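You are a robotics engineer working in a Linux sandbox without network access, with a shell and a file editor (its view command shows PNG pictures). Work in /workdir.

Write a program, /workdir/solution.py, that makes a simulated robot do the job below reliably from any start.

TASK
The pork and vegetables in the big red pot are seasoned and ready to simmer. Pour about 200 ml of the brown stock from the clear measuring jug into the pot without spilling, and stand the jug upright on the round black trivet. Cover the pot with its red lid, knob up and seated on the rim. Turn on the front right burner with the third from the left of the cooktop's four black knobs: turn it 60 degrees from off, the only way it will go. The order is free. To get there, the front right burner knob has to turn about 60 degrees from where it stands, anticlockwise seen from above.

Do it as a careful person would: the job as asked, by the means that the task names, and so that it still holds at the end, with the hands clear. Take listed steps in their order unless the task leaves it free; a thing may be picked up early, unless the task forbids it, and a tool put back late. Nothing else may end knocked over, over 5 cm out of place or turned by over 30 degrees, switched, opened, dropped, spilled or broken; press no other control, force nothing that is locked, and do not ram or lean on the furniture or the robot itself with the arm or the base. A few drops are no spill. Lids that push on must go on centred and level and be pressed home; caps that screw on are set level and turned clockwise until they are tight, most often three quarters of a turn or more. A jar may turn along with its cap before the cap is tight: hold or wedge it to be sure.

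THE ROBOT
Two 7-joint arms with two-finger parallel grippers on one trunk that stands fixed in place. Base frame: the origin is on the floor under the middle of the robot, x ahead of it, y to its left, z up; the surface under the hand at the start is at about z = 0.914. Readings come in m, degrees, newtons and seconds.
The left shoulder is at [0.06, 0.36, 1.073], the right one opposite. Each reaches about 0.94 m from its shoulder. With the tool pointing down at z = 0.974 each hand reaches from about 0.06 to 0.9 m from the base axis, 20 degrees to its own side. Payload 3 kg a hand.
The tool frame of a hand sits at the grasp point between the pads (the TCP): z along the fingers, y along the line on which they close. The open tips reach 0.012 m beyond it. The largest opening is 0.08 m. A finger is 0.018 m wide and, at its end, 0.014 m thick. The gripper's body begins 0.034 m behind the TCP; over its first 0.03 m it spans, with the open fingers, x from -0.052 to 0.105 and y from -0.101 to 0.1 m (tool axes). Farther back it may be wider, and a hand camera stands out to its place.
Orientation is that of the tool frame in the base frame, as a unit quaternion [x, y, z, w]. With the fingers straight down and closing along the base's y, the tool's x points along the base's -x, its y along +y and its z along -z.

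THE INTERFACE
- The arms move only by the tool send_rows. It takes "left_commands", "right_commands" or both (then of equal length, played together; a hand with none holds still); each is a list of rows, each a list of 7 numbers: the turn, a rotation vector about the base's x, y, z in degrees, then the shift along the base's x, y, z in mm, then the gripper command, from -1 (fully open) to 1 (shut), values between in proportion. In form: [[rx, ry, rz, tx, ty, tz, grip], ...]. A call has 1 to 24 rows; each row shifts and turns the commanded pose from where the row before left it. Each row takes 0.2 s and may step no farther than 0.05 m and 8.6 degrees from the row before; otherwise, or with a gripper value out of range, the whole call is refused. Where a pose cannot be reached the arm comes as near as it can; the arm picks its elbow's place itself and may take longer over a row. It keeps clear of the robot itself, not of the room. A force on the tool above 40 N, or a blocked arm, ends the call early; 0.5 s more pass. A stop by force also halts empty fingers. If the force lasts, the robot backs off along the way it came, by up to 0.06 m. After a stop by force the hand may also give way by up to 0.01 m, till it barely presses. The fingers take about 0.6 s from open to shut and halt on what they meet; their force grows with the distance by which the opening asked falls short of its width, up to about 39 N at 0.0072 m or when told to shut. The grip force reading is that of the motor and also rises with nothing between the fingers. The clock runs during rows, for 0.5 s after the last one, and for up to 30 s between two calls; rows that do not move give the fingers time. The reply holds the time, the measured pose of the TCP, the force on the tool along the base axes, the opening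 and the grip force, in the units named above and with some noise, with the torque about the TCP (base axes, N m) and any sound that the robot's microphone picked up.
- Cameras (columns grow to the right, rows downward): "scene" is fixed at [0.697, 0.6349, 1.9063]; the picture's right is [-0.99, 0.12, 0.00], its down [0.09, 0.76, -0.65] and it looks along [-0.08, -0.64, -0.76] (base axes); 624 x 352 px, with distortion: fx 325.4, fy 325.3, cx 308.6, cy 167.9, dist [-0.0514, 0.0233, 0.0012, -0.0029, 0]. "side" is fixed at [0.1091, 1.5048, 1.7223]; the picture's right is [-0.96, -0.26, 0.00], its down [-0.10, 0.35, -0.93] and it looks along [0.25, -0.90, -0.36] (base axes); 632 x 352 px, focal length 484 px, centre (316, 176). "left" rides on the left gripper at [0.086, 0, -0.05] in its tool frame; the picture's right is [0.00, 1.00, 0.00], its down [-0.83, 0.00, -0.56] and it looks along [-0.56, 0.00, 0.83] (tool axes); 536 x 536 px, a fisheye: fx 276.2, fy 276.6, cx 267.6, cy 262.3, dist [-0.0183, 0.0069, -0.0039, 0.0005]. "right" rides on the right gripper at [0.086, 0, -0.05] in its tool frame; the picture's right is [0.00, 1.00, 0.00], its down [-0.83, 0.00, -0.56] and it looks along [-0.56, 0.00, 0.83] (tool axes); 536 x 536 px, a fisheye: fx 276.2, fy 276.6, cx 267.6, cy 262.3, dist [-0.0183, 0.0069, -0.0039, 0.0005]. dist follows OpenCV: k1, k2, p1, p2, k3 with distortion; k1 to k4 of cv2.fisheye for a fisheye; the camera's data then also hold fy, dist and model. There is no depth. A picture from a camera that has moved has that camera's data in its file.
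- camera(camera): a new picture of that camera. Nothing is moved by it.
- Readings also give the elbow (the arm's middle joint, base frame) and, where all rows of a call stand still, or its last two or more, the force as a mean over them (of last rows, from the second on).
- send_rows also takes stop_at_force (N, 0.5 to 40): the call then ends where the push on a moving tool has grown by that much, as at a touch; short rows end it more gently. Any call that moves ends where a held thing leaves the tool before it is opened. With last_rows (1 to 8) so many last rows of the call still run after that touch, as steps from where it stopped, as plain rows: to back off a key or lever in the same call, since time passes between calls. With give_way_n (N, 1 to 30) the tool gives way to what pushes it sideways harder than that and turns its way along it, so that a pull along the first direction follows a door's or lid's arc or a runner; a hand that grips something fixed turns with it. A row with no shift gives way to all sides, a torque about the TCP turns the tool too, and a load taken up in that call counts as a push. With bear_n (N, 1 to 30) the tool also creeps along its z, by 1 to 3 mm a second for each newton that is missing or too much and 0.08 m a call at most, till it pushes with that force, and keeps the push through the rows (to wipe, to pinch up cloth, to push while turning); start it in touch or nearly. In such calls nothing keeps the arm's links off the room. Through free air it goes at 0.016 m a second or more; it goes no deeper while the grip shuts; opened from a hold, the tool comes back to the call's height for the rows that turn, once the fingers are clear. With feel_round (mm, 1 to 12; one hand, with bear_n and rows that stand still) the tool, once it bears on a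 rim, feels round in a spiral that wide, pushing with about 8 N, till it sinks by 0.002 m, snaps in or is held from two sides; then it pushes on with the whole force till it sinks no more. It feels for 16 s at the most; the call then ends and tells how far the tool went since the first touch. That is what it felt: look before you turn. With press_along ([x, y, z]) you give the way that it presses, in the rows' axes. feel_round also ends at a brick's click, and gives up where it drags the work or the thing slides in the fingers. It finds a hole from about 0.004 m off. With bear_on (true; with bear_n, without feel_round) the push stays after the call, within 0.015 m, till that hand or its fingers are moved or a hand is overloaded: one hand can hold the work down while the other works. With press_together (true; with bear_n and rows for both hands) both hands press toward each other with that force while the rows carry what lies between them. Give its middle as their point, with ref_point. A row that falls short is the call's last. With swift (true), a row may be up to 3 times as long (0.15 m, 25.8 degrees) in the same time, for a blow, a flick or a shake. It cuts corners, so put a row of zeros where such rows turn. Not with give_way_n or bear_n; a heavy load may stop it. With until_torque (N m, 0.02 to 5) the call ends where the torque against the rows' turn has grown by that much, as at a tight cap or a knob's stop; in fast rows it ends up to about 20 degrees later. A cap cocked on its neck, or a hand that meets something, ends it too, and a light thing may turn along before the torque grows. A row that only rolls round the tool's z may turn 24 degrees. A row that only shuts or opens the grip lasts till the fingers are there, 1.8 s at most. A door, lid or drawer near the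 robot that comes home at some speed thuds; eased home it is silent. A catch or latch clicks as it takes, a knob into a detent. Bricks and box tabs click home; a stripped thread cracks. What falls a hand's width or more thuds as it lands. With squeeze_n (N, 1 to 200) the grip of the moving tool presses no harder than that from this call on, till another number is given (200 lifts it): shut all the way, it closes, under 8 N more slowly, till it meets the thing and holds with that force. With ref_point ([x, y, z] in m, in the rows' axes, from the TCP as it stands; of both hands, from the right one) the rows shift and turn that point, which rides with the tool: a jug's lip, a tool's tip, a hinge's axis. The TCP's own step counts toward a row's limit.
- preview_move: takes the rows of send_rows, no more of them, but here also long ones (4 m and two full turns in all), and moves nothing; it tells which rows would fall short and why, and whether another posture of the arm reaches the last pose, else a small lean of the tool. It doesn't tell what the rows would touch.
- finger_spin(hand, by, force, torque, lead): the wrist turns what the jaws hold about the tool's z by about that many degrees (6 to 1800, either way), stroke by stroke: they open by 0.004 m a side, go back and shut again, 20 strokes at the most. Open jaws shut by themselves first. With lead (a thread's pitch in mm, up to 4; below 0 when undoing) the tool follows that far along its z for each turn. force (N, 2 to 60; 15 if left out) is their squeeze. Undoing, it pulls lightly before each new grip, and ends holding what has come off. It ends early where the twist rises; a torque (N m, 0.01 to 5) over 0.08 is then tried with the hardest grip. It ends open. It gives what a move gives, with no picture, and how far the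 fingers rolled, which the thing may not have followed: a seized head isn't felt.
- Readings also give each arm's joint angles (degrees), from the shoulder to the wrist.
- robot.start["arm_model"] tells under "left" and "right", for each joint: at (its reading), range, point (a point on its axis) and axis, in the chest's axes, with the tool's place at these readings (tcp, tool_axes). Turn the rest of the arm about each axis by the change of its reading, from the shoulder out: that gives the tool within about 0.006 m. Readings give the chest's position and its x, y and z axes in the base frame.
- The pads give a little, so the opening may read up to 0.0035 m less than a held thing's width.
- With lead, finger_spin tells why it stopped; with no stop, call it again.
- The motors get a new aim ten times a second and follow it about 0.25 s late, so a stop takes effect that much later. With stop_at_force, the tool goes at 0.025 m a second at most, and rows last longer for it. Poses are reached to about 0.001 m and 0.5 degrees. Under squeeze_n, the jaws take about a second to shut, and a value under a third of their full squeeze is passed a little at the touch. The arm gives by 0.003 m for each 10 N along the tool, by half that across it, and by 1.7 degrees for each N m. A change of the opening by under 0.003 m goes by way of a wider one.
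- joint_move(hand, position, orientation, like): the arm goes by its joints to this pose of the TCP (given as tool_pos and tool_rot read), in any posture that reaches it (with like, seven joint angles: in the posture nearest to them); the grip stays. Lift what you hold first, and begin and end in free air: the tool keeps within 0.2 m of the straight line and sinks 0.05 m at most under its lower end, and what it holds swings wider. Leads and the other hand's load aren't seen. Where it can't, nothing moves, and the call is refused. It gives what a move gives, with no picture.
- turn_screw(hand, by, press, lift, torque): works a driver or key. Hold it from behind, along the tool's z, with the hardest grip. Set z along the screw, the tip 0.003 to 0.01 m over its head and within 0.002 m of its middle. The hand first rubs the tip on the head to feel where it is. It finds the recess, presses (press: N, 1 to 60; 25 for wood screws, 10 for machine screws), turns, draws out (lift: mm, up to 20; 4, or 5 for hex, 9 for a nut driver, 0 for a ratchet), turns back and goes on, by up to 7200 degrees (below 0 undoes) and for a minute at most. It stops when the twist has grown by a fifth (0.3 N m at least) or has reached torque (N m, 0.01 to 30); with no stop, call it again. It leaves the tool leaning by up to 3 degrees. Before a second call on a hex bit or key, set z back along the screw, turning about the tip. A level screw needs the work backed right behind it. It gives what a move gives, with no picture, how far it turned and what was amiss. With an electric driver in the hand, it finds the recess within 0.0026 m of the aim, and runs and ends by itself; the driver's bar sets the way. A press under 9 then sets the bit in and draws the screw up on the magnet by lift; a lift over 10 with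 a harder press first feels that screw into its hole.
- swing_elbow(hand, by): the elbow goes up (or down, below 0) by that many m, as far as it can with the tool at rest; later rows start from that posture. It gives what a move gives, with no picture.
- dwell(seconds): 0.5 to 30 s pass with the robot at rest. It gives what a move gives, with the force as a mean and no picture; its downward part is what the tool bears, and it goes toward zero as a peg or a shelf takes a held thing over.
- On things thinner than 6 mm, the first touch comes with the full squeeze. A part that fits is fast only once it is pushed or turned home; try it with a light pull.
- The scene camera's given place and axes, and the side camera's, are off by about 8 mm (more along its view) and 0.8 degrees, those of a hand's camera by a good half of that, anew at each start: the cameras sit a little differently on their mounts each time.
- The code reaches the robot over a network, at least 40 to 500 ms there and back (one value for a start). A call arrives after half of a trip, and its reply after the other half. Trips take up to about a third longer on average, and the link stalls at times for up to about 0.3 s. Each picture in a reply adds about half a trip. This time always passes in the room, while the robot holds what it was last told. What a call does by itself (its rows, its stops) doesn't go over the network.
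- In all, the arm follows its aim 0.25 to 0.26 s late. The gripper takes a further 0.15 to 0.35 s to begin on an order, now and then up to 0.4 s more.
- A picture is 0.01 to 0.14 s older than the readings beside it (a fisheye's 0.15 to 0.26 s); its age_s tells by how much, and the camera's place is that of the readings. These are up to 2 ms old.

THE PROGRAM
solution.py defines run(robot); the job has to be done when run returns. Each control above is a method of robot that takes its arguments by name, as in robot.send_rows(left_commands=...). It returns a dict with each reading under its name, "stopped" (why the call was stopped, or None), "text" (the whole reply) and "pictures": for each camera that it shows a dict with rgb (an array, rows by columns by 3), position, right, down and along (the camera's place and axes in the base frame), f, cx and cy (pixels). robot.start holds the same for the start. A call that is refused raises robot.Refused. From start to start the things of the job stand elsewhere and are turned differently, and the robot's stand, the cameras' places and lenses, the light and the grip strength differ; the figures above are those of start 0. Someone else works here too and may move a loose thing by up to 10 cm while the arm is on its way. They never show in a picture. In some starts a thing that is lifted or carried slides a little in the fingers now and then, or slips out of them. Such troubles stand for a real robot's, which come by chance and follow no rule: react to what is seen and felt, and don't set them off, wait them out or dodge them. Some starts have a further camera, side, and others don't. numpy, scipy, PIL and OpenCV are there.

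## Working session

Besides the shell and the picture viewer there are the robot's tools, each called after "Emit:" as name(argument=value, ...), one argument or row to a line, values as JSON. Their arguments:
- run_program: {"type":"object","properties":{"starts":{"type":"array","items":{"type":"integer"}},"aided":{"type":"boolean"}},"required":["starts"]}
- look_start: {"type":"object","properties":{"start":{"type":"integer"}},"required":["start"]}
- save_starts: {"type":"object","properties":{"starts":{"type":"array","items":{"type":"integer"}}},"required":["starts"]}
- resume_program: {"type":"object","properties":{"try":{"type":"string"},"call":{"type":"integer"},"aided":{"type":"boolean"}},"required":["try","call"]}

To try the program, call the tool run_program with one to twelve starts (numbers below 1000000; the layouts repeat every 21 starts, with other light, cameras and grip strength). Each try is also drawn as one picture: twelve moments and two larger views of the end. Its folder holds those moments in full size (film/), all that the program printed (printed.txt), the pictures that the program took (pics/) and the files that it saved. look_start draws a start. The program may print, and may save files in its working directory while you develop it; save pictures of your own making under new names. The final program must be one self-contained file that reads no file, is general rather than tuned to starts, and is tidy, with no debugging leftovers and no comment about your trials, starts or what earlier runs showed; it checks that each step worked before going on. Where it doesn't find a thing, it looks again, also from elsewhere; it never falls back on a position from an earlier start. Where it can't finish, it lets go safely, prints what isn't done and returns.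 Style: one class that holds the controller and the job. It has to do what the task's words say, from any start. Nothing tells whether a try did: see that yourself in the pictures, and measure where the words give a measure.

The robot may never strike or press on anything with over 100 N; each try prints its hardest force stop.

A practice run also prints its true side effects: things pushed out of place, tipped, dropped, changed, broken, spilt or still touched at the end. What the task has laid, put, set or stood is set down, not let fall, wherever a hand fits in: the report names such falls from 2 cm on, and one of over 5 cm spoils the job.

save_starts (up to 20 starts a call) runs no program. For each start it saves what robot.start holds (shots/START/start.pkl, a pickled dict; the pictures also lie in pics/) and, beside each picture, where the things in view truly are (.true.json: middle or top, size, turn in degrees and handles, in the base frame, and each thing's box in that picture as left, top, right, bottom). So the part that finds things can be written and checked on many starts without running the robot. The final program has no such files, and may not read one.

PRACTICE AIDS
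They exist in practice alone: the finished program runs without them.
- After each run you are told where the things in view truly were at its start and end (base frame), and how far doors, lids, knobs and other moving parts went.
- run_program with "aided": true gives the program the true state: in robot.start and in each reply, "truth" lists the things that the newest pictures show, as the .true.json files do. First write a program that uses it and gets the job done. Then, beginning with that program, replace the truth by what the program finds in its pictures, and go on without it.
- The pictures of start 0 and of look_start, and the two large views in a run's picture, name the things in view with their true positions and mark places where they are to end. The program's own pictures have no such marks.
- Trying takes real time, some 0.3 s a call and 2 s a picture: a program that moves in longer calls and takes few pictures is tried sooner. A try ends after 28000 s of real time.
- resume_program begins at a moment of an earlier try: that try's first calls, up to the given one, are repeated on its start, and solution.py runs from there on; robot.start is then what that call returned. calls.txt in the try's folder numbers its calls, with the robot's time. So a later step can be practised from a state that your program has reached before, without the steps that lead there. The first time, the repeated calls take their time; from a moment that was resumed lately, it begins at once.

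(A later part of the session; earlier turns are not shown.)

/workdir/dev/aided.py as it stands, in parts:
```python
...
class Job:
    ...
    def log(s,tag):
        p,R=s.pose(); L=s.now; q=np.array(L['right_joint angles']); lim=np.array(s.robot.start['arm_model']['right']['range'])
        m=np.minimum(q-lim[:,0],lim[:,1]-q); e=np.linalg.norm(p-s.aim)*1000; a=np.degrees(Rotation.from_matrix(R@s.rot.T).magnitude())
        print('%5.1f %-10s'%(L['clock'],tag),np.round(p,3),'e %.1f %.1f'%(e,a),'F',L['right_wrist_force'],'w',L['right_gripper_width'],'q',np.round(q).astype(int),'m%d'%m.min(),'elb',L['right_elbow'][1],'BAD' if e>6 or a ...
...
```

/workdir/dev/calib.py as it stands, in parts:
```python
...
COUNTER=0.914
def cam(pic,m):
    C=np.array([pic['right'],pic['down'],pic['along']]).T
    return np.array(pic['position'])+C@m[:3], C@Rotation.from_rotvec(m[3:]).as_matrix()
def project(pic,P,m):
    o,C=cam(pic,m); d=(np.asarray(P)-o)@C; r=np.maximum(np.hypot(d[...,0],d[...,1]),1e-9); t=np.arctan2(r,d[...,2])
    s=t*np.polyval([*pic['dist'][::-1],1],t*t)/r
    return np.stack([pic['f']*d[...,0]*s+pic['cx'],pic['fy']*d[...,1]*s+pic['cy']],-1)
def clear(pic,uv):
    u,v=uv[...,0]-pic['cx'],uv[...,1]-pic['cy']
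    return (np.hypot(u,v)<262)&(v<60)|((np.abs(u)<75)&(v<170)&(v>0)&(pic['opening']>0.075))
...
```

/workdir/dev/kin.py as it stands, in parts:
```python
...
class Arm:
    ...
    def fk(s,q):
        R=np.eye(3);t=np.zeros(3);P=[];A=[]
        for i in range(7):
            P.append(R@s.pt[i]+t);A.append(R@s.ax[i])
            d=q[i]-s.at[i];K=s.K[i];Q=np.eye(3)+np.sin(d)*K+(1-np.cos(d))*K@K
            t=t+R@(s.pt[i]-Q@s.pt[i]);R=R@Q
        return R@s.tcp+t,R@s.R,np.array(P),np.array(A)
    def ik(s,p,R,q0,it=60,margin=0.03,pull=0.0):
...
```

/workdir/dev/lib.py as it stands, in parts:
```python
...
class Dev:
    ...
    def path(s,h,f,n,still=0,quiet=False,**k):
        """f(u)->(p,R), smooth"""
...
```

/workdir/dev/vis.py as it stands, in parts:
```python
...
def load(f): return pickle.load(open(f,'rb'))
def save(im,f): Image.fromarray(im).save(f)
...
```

```bash
cd /workdir && cat > dev/c2.py <<'E'
import sys; sys.path.insert(0,'dev')
from calib import *
from PIL import Image
pics=[pickle.load(open(f,'rb')) for f in sorted(glob.glob('runs/010_start1/snap_0*.pkl'))]
m=np.r_[0.001,0.0036,-0.0012,np.radians([-0.45,0,0])]
res=0.0012
X,Y=np.meshgrid(np.arange(0.33,0.75,res),np.arange(-0.55,0.2,res)); G=np.dstack([X,Y,X*0+COUNTER]);out=[]
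for i in(0,1,2,5):
    p=pics[i]; print(p['age_s'],p['f'],p['fy'],p['cx'],p['cy'],p['dist'])
    uv=project(p,G,m).astype(np.float32); g=np.log(cv2.cvtColor(p['rgb'],cv2.COLOR_RGB2GRAY).astype(np.float32)+12)
    g=cv2.remap(g,uv[...,0],uv[...,1],cv2.INTER_CUBIC); g=cv2.GaussianBlur(g,(0,0),1)-cv2.GaussianBlur(g,(0,0),6)
    out.append(np.clip(128+2500*g,0,255).astype(np.uint8))
Image.fromarray(np.hstack(out)).save('v/m.png')
E
python dev/c2.py
```

```text
0.209 276.2 276.6 267.6 262.3 [-0.0183  0.0069 -0.0039  0.0005]
0.206 276.2 276.6 267.6 262.3 [-0.0183  0.0069 -0.0039  0.0005]
0.188 276.2 276.6 267.6 262.3 [-0.0183  0.0069 -0.0039  0.0005]
0.195 276.2 276.6 267.6 262.3 [-0.0183  0.0069 -0.0039  0.0005]
```

View /workdir/v/m.png

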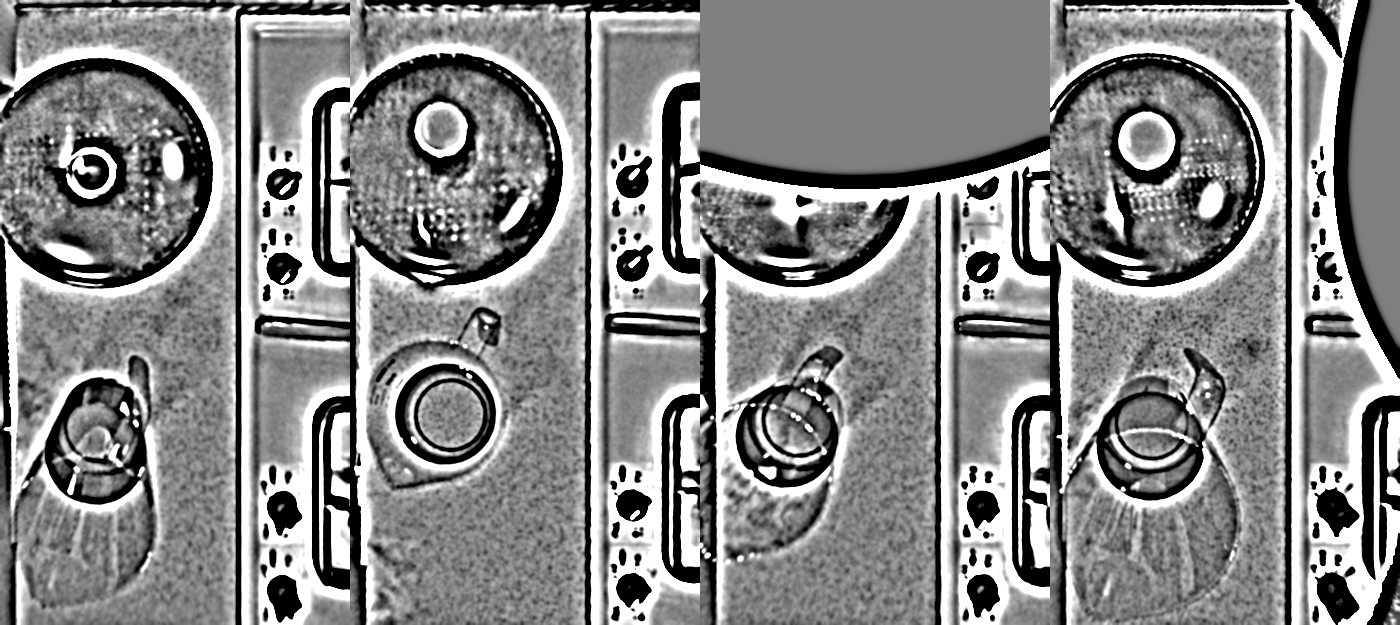

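```bash
cd /workdir && cat > dev/calib2.py <<'E'
import sys; sys.path.insert(0,'dev')
from calib import *
def matches(pics,m,res=0.0012,H=18,S=11):
    X,Y=np.meshgrid(np.arange(0.33,0.8,res),np.arange(-0.65,0.45,res)); G=np.dstack([X,Y,X*0+COUNTER]); maps=[]
    for p in pics:
        uv=project(p,G,m).astype(np.float32); g=np.log(cv2.cvtColor(p['rgb'].astype(np.float32),cv2.COLOR_RGB2GRAY)+12)
        g=cv2.remap(g,uv[...,0],uv[...,1],cv2.INTER_CUBIC); g=cv2.GaussianBlur(g,(0,0),1)-cv2.GaussianBlur(g,(0,0),4)
        rough=cv2.blur((np.abs(g)>0.05).astype(np.float32),(2*H+1,2*H+1))>0.02
        ok=cv2.erode(clear(p,uv).astype(np.uint8),np.ones((2*H+5,2*H+5),np.uint8))>0
        maps.append((np.clip(g,-0.025,0.025),ok&~rough))
    out=[]
    for i in range(len(pics)):
        for j in range(i):
            for r in range(H+S,X.shape[0]-H-S,H):
                for c in range(H+S,X.shape[1]-H-S,H):
                    if not(maps[i][1][r,c] and maps[j][1][r,c]): continue
                    n=cv2.matchTemplate(maps[j][0][r-H-S:r+H+S+1,c-H-S:c+H+S+1],maps[i][0][r-H:r+H+1,c-H:c+H+1],cv2.TM_CCOEFF_NORMED)
                    _,top,_,(u,v)=cv2.minMaxLoc(n)
                    if top<0.3 or not(0<u<2*S and 0<v<2*S): continue
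                    cu,cv=2*top-n[v,u-1]-n[v,u+1],2*top-n[v-1,u]-n[v+1,u]
                    n2=n.copy(); n2[max(v-3,0):v+4,max(u-3,0):u+4]=-1
                    if n2.max()>0.72*top: continue
                    d=np.array([u-S+(n[v,u+1]-n[v,u-1])/2/cu,v-S+(n[v+1,u]-n[v-1,u])/2/cv,0])*res
                    rays=[]
                    for k,P in((i,G[r,c]),(j,G[r,c]+d)):
                        o,C=cam(pics[k],m); q=C.T@(P-o); rays.append(q/np.linalg.norm(q))
                    out.append((i,j,*rays[0],*rays[1],top))
    return np.array(out)
def solve(pics,M,m,extra=0):
    I=M[:,:2].astype(int)
    def geo(x):
        o,C=map(np.array,zip(*[cam(p,x[:6]) for p in pics])); P=[]
        for k in(0,1):
            r=M[:,2+3*k:5+3*k]
            if extra>1:
                t=np.arccos(r[:,2]); t2=t*(1+x[7]); r=np.c_[r[:,:2]*(np.sin(t2)/np.sin(t))[:,None],np.cos(t2)]
            a=np.einsum('nij,nj->ni',C[I[:,k]],r); P.append(o[I[:,k]]+a*((COUNTER+(x[6] if extra else 0)-o[I[:,k],2])/a[:,2])[:,None])
        return (P[0]-P[1])[:,:2],P[0]
    f=lambda x: np.r_[geo(x)[0].ravel()/0.0004,x/0.012]
    x=np.r_[m[:6],np.zeros(extra)]
    for sc in(10,3,1): r=least_squares(f,x,loss='cauchy',f_scale=sc,x_scale=0.005); x=r.x
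    e,P=geo(x); sd=np.sqrt(np.diag(np.linalg.inv(r.jac.T@r.jac)))
    print('n',len(e),'t',(x[:3]*1000).round(1),'w',np.degrees(x[3:6]).round(2),(x[6:]*1000).round(1),'sd',(sd[:3]*1000).round(1),np.degrees(sd[3:6]).round(2),'mad %.2f'%(1000*np.median(abs(e))))
    return x,e,P
if __name__=='__main__':
    pics=[pickle.load(open(f,'rb')) for f in sorted(glob.glob('runs/010_start1/snap_0*.pkl'))]
    M=matches(pics,np.zeros(6)); m,e,P=solve(pics,M,np.zeros(6)); M=matches(pics,m)
    for ex in(2,1,0): m,e,P=solve(pics,M,m,ex)
    for i in range(9):
        for j in range(i):
            k=(M[:,0]==i)&(M[:,1]==j)
            if k.sum()>2: print(i,j,k.sum(),(np.median(e[k],0)*1000).round(2),(e[k].std(0)*1000).round(2),M[k,-1].mean().round(2))
    for sel in(range(5),(0,2,3),(1,2,3,4),(0,2,3,6),(1,2,5,6,7)):
        p=[pics[i] for i in sel]; solve(p,matches(p,np.zeros(6)),np.zeros(6))
E
time python dev/calib2.py
```

```text
n 1501 t [ 1.2  2.8 -1.1] w [-0.55 -0.01 -0.04] [] sd [0.  0.1 0. ] [0.01 0.01 0.  ] mad 0.24
n 1767 t [ 1.2  3.1 -2.1] w [-0.51 -0.   -0.04] [-0.1 -2.2] sd [0.  0.1 0.1] [0.01 0.   0.  ] mad 0.22
n 1767 t [ 1.2  2.9 -1.1] w [-0.53 -0.   -0.03] [-0.1] sd [0.  0.1 0. ] [0.01 0.   0.  ] mad 0.23
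n 1767 t [ 1.2  3.  -1.2] w [-0.53 -0.   -0.03] [] sd [0.  0.1 0. ] [0.01 0.   0.  ] mad 0.23
1 0 93 [-0.11 -0.62] [0.22 0.27] 0.7
2 0 90 [ 0.21 -0.33] [1.44 1.77] 0.71
2 1 144 [0.54 0.21] [0.31 0.28] 0.71
3 0 47 [ 0.17 -0.19] [1.88 2.43] 0.75
3 1 42 [0.2 0.4] [0.24 0.25] 0.72
3 2 51 [ 0.05 -0.05] [0.3  0.24] 0.85
4 0 5 [-0.23 -0.51] [0.06 0.07] 0.73
4 1 5 [-0.31 -0.1 ] [0.1  0.22] 0.74
4 3 6 [-0.43 -0.22] [0.09 0.1 ] 0.79
5 0 61 [ 0.06 -0.47] [0.95 1.08] 0.67
5 1 93 [0.17 0.13] [1.07 1.55] 0.62
5 2 97 [-0.17 -0.2 ] [0.32 0.41] 0.65
5 3 41 [-0.02 -0.22] [2.13 1.01] 0.76
6 0 37 [-0.26  0.02] [0.2  0.41] 0.63
6 1 33 [-0.17  0.64] [0.23 0.37] 0.63
6 2 33 [-0.39  0.04] [0.22 0.18] 0.65
6 3 35 [-0.34  0.22] [0.3  0.39] 0.65
6 4 7 [0.23 1.3 ] [0.2 0.1] 0.69
6 5 37 [-0.37  0.34] [0.19 0.2 ] 0.65
7 0 82 [ 0.06 -0.44] [0.29 0.33] 0.69
7 1 125 [0.22 0.11] [0.57 0.26] 0.77
7 2 132 [-0.21 -0.14] [0.64 0.76] 0.75
7 3 38 [-0.16 -0.22] [0.26 0.28] 0.73
7 5 102 [-0.05  0.05] [1.18 0.76] 0.67
7 6 32 [ 0.27 -0.2 ] [2.12 1.08] 0.6
8 0 54 [-0.27 -0.35] [0.79 0.4 ] 0.77
8 1 40 [-0.18  0.17] [0.2  0.35] 0.7
8 2 41 [-0.33 -0.25] [0.17 0.15] 0.76
8 3 41 [-0.45 -0.17] [0.19 0.18] 0.77
8 4 6 [-0.03  0.32] [0.11 0.13] 0.75
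8 5 44 [-0.34  0.09] [0.2  2.13] 0.77
8 6 30 [ 0.01 -0.3 ] [0.16 0.34] 0.64
8 7 43 [-0.25 -0.02] [0.17 0.18] 0.71
n 360 t [ 1.5  2.6 -0.6] w [-0.58  0.02 -0.08] [] sd [0.1 0.2 0.1] [0.02 0.01 0.01] mad 0.19
n 126 t [ 1.3  3.1 -1.1] w [-0.53 -0.05 -0.01] [] sd [0.2 0.4 0.1] [0.06 0.03 0.01] mad 0.17
n 187 t [ 0.6  3.  -1.5] w [-0.56  0.09  0.01] [] sd [0.2 0.2 0.2] [0.03 0.03 0.02] mad 0.16
n 208 t [ 1.1  2.4 -1.2] w [-0.61 -0.03  0.  ] [] sd [0.1 0.2 0.1] [0.02 0.02 0.01] mad 0.20
n 734 t [ 0.9  3.2 -1.8] w [-0.54  0.06 -0.05] [] sd [0.1 0.1 0.1] [0.01 0.01 0.02] mad 0.17
real	0m5.954s
user	0m6.191s
sys	0m0.423s
```

```bash
cd /workdir && cat > dev/k3.py <<'E'
import sys; sys.path.insert(0,'dev')
from kin import *
from scipy.spatial.transform import Rotation
import time
def frame(a): return Rotation.from_euler('ZYZ',[a[0],180-a[1],a[2]],degrees=True).as_matrix()
def way(h): return np.array([np.cos(np.radians(h)),np.sin(np.radians(h)),0.])
arm=Arm(pickle.load(open('shots/3/start.pkl','rb')),'right')
def score(q):
    p,R,P,A=arm.fk(q); m=np.degrees(np.minimum(q-arm.lim[:,0],arm.lim[:,1]-q).min())
    return min(m,(P[3][1]+0.40)*500,(P[3][2]-1.1)*300),P
def family(p,R,seeds):
    out=[]
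    for s in seeds:
        q,e=arm.ik(p,R,np.radians(s),it=80)
        if e>1e-3: continue
        for sg in(1,-1):
            qq=q.copy(); n0=None
            for k in range(14):
                out.append(qq)
                p1,R1,P,A=arm.fk(qq); J=np.r_[np.cross(A,p1-P).T,0.3*A.T]; n=np.linalg.svd(J)[2][-1]
                n=n*sg*np.sign(n[2]) if n0 is None else n*np.sign(n@n0); n0=n
                qq,e=arm.ik(p,R,qq+0.2*n,it=10)
                if e>1e-3: break
    return out
if __name__=='__main__':
  for x,y in[(0.40,-0.2),(0.40,-0.12),(0.41,-0.05),(0.42,0.05),(0.47,-0.25),(0.47,-0.16),(0.47,-0.05),(0.55,-0.25),(0.55,-0.15),(0.55,0.05),(0.65,-0.15),(0.65,0.1)]:
    print((x,y),'az %.0f'%np.degrees(np.arctan2(y+0.36,x-0.06)))
    for h in(-75,-60,-45,-30,-15,0,15,30):
        ax=np.array([x,y,0.914]); g=ax-0.086*way(h)+[0,0,0.127]; R=frame([h,90,-180]); best=(-99,None,None)
        for q in family(g-0.04*way(h),R,[[20,-10,20,150,-100,50,-35],[-20,-10,60,150,-100,90,-20]]):
            s,P=score(q); q2,e=arm.ik(g,R,q); s=min(s,score(q2)[0],(P[4][2]-1.0)*500)
            if s>best[0]: best=(s,q,P)
        if best[0]>0: print('    h',h,'%.0f'%best[0],np.degrees(best[1]).round().astype(int),'wrist',best[2][4].round(2))
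E
time python dev/k3.py
```

```text
(0.4, -0.2) az 25
    h -75 52 [ 50  22  17 115 -51 126 -28] wrist [0.27 0.11 1.12]
    h -60 41 [  8  29  69 128 -64 135 -19] wrist [0.21 0.07 1.12]
    h -45 28 [ -7  47  91 141 -76 148 -14] wrist [0.15 0.02 1.13]
    h -30 12 [125 -15 -40 159 -73 111 -27] wrist [ 0.09 -0.07  1.12]
(0.4, -0.12) az 35
    h -75 55 [ 83  33 -16  99 -44 124 -39] wrist [0.26 0.19 1.11]
    h -60 54 [ 61  23  15 114 -56 123 -31] wrist [0.19 0.15 1.12]
    h -45 41 [ 15  33  72 128 -73 136 -23] wrist [0.14 0.09 1.12]
    h -30 27 [ -1  38  91 144 -83 137 -23] wrist [0.09 0.02 1.12]
    h -15 12 [127 -16 -38 161 -82 106 -30] wrist [ 0.07 -0.08  1.12]
(0.41, -0.05) az 42
    h -75 42 [ 75  45  -6  78 -49 133 -43] wrist [0.27 0.26 1.11]
    h -60 55 [ 75  33   2  98 -56 124 -39] wrist [0.2  0.21 1.11]
    h -45 54 [ 52  25  33 115 -68 123 -33] wrist [0.14 0.15 1.12]
    h -30 39 [ 14  39  79 131 -87 136 -28] wrist [0.1  0.08 1.12]
    h -15 24 [135  -3 -47 149 -80  99 -32] wrist [ 0.08 -0.01  1.12]
    h 0 10 [ 56 -18  31 164 -90  79 -31] wrist [ 0.08 -0.1   1.12]
    h 15 2 [   6  -88   75  171 -104    0   -1] wrist [ 0.09 -0.14  1.13]
(0.42, 0.05) az 49
    h -60 31 [ 82  52  -5  66 -59 130 -52] wrist [0.19 0.3  1.09]
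    h -45 52 [ 74  37  11  91 -69 123 -43] wrist [0.14 0.24 1.1 ]
    h -30 55 [ 49  31  42 112 -83 122 -38] wrist [0.1  0.17 1.11]
    h -15 42 [ 42  17  47 130 -87 108 -36] wrist [0.08 0.09 1.11]
    h 0 27 [ -4  -6  89 147 -91  82 -33] wrist [0.09 0.   1.11]
    h 15 17 [ -4 -71  79 157 -90  14 -17] wrist [ 0.1  -0.06  1.13]
    h 30 15 [  -3  -71   82  159 -145   19   38] wrist [ 0.1  -0.07  1.11]
(0.47, -0.25) az 15
    h -75 51 [ 21  25  39 117 -63 127 -28] wrist [0.34 0.06 1.12]
    h -60 37 [ -6  25  71 133 -74 128 -26] wrist [0.27 0.02 1.12]
    h -45 22 [133  -8 -67 150 -75 107 -30] wrist [ 0.2  -0.05  1.12]
    h -30 8 [ 51 -18  16 166 -82  89 -32] wrist [ 0.16 -0.12  1.12]
(0.47, -0.16) az 26
    h -75 55 [ 61  31   1 100 -55 123 -38] wrist [0.33 0.15 1.11]
    h -60 52 [ 29  26  42 117 -69 126 -31] wrist [0.26 0.11 1.12]
    h -45 37 [ -2  36  79 133 -85 134 -27] wrist [0.21 0.05 1.12]
    h -30 22 [137  -8 -63 150 -82 103 -31] wrist [ 0.16 -0.03  1.12]
    h -15 8 [ 55 -19  17 166 -90  84 -32] wrist [ 0.14 -0.12  1.12]
(0.47, -0.05) az 37
    h -75 35 [ 67  49  -1  70 -58 133 -48] wrist [0.32 0.25 1.1 ]
    h -60 54 [ 65  36   9  93 -64 124 -41] wrist [0.25 0.21 1.11]
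    h -45 56 [ 42  28  37 113 -76 122 -36] wrist [0.2  0.15 1.11]
    h -30 41 [ 17  24  64 131 -87 119 -34] wrist [0.16 0.07 1.11]
    h -15 26 [132  -1 -54 148 -88  93 -33] wrist [ 0.14 -0.01  1.11]
    h 0 13 [  3 -40  70 161 -90  47 -27] wrist [ 0.14 -0.09  1.12]
    h 15 13 [  -9  -78   81  161 -137   10   34] wrist [ 0.14 -0.09  1.11]
    h 30 2 [  -6  -68   78  172 -162   34   52] wrist [ 0.15 -0.16  1.1 ]
(0.55, -0.25) az 13
    h -75 56 [ 27  29  27 108 -71 123 -36] wrist [0.41 0.06 1.11]
    h -60 45 [ -1  27  59 126 -83 123 -33] wrist [0.34 0.01 1.11]
    h -45 30 [-22  11  78 143 -87 105 -33] wrist [ 0.28 -0.05  1.11]
    h -30 15 [ -1 -17  53 159 -90  74 -31] wrist [ 0.24 -0.12  1.12]
    h -15 11 [ -32  -82   77  163 -111    4    7] wrist [ 0.23 -0.15  1.13]
    h 0 5 [ -28  -75   81  169 -155   22   52] wrist [ 0.22 -0.18  1.1 ]
(0.55, -0.15) az 23
    h -75 50 [ 58  39  -3  88 -61 121 -46] wrist [0.4  0.16 1.1 ]
    h -60 55 [ 28  31  37 108 -79 124 -37] wrist [0.34 0.11 1.11]
    h -45 45 [ 10  24  56 127 -87 117 -35] wrist [0.28 0.05 1.11]
    h -30 30 [ 12   3  50 144 -89  93 -34] wrist [ 0.24 -0.03  1.11]
    h -15 17 [-19 -40  75 157 -90  46 -27] wrist [ 0.22 -0.1   1.12]
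    h 0 16 [ -28  -77   82  158 -136   10   33] wrist [ 0.22 -0.1   1.11]
    h 15 3 [ -18  -51   65  171 -158   40   29] wrist [ 0.22 -0.19  1.12]
(0.55, 0.05) az 40
    h -60 13 [ 70  63  -4  49 -71 125 -64] wrist [0.32 0.3  1.08]
    h -45 46 [ 72  42  -1  84 -73 110 -51] wrist [0.27 0.24 1.1 ]
    h -30 52 [ 49  30  26 107 -90 108 -44] wrist [0.23 0.16 1.1 ]
    h -15 48 [ 91  16 -22 126 -90  82 -39] wrist [0.21 0.08 1.11]
    h 0 34 [ 127    9  -61  140 -106   70  -31] wrist [0.22 0.   1.12]
    h 15 32 [ -31  -62   86  142 -128   20   17] wrist [ 0.22 -0.01  1.13]
    h 30 5 [ -24  -31   75  153 -157   47   16] wrist [ 0.25 -0.1   1.13]
(0.65, -0.15) az 20
    h -75 33 [ 50  51   0  69 -71 120 -55] wrist [0.49 0.15 1.09]
    h -60 51 [ 27  39  32  95 -89 120 -46] wrist [0.43 0.11 1.1 ]
    h -45 53 [ 32  23  23 116 -90 102 -42] wrist [0.37 0.04 1.11]
    h -30 41 [102  16 -54 133 -91  73 -36] wrist [ 0.34 -0.03  1.11]
    h -15 31 [-49 -61  86 143 -96  21 -14] wrist [ 0.32 -0.08  1.13]
    h 0 23 [ -44  -40   80  151 -137   38    8] wrist [ 0.32 -0.14  1.13]
(0.65, 0.1) az 38
    h -45 14 [ 66  62  -2  50 -80 108 -66] wrist [0.36 0.28 1.08]
    h -30 47 [ 62  41   4  86 -89  95 -53] wrist [0.33 0.21 1.09]
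    h -15 52 [ 85  30 -27 108 -90  72 -44] wrist [0.31 0.13 1.1 ]
    h 0 53 [ 110   29  -57  121 -104   51  -30] wrist [0.32 0.06 1.12]
    h 15 31 [ 120   31  -73  128 -131   41   -6] wrist [0.33 0.01 1.13]
real	0m10.251s
user	0m10.391s
sys	0m0.032s
```

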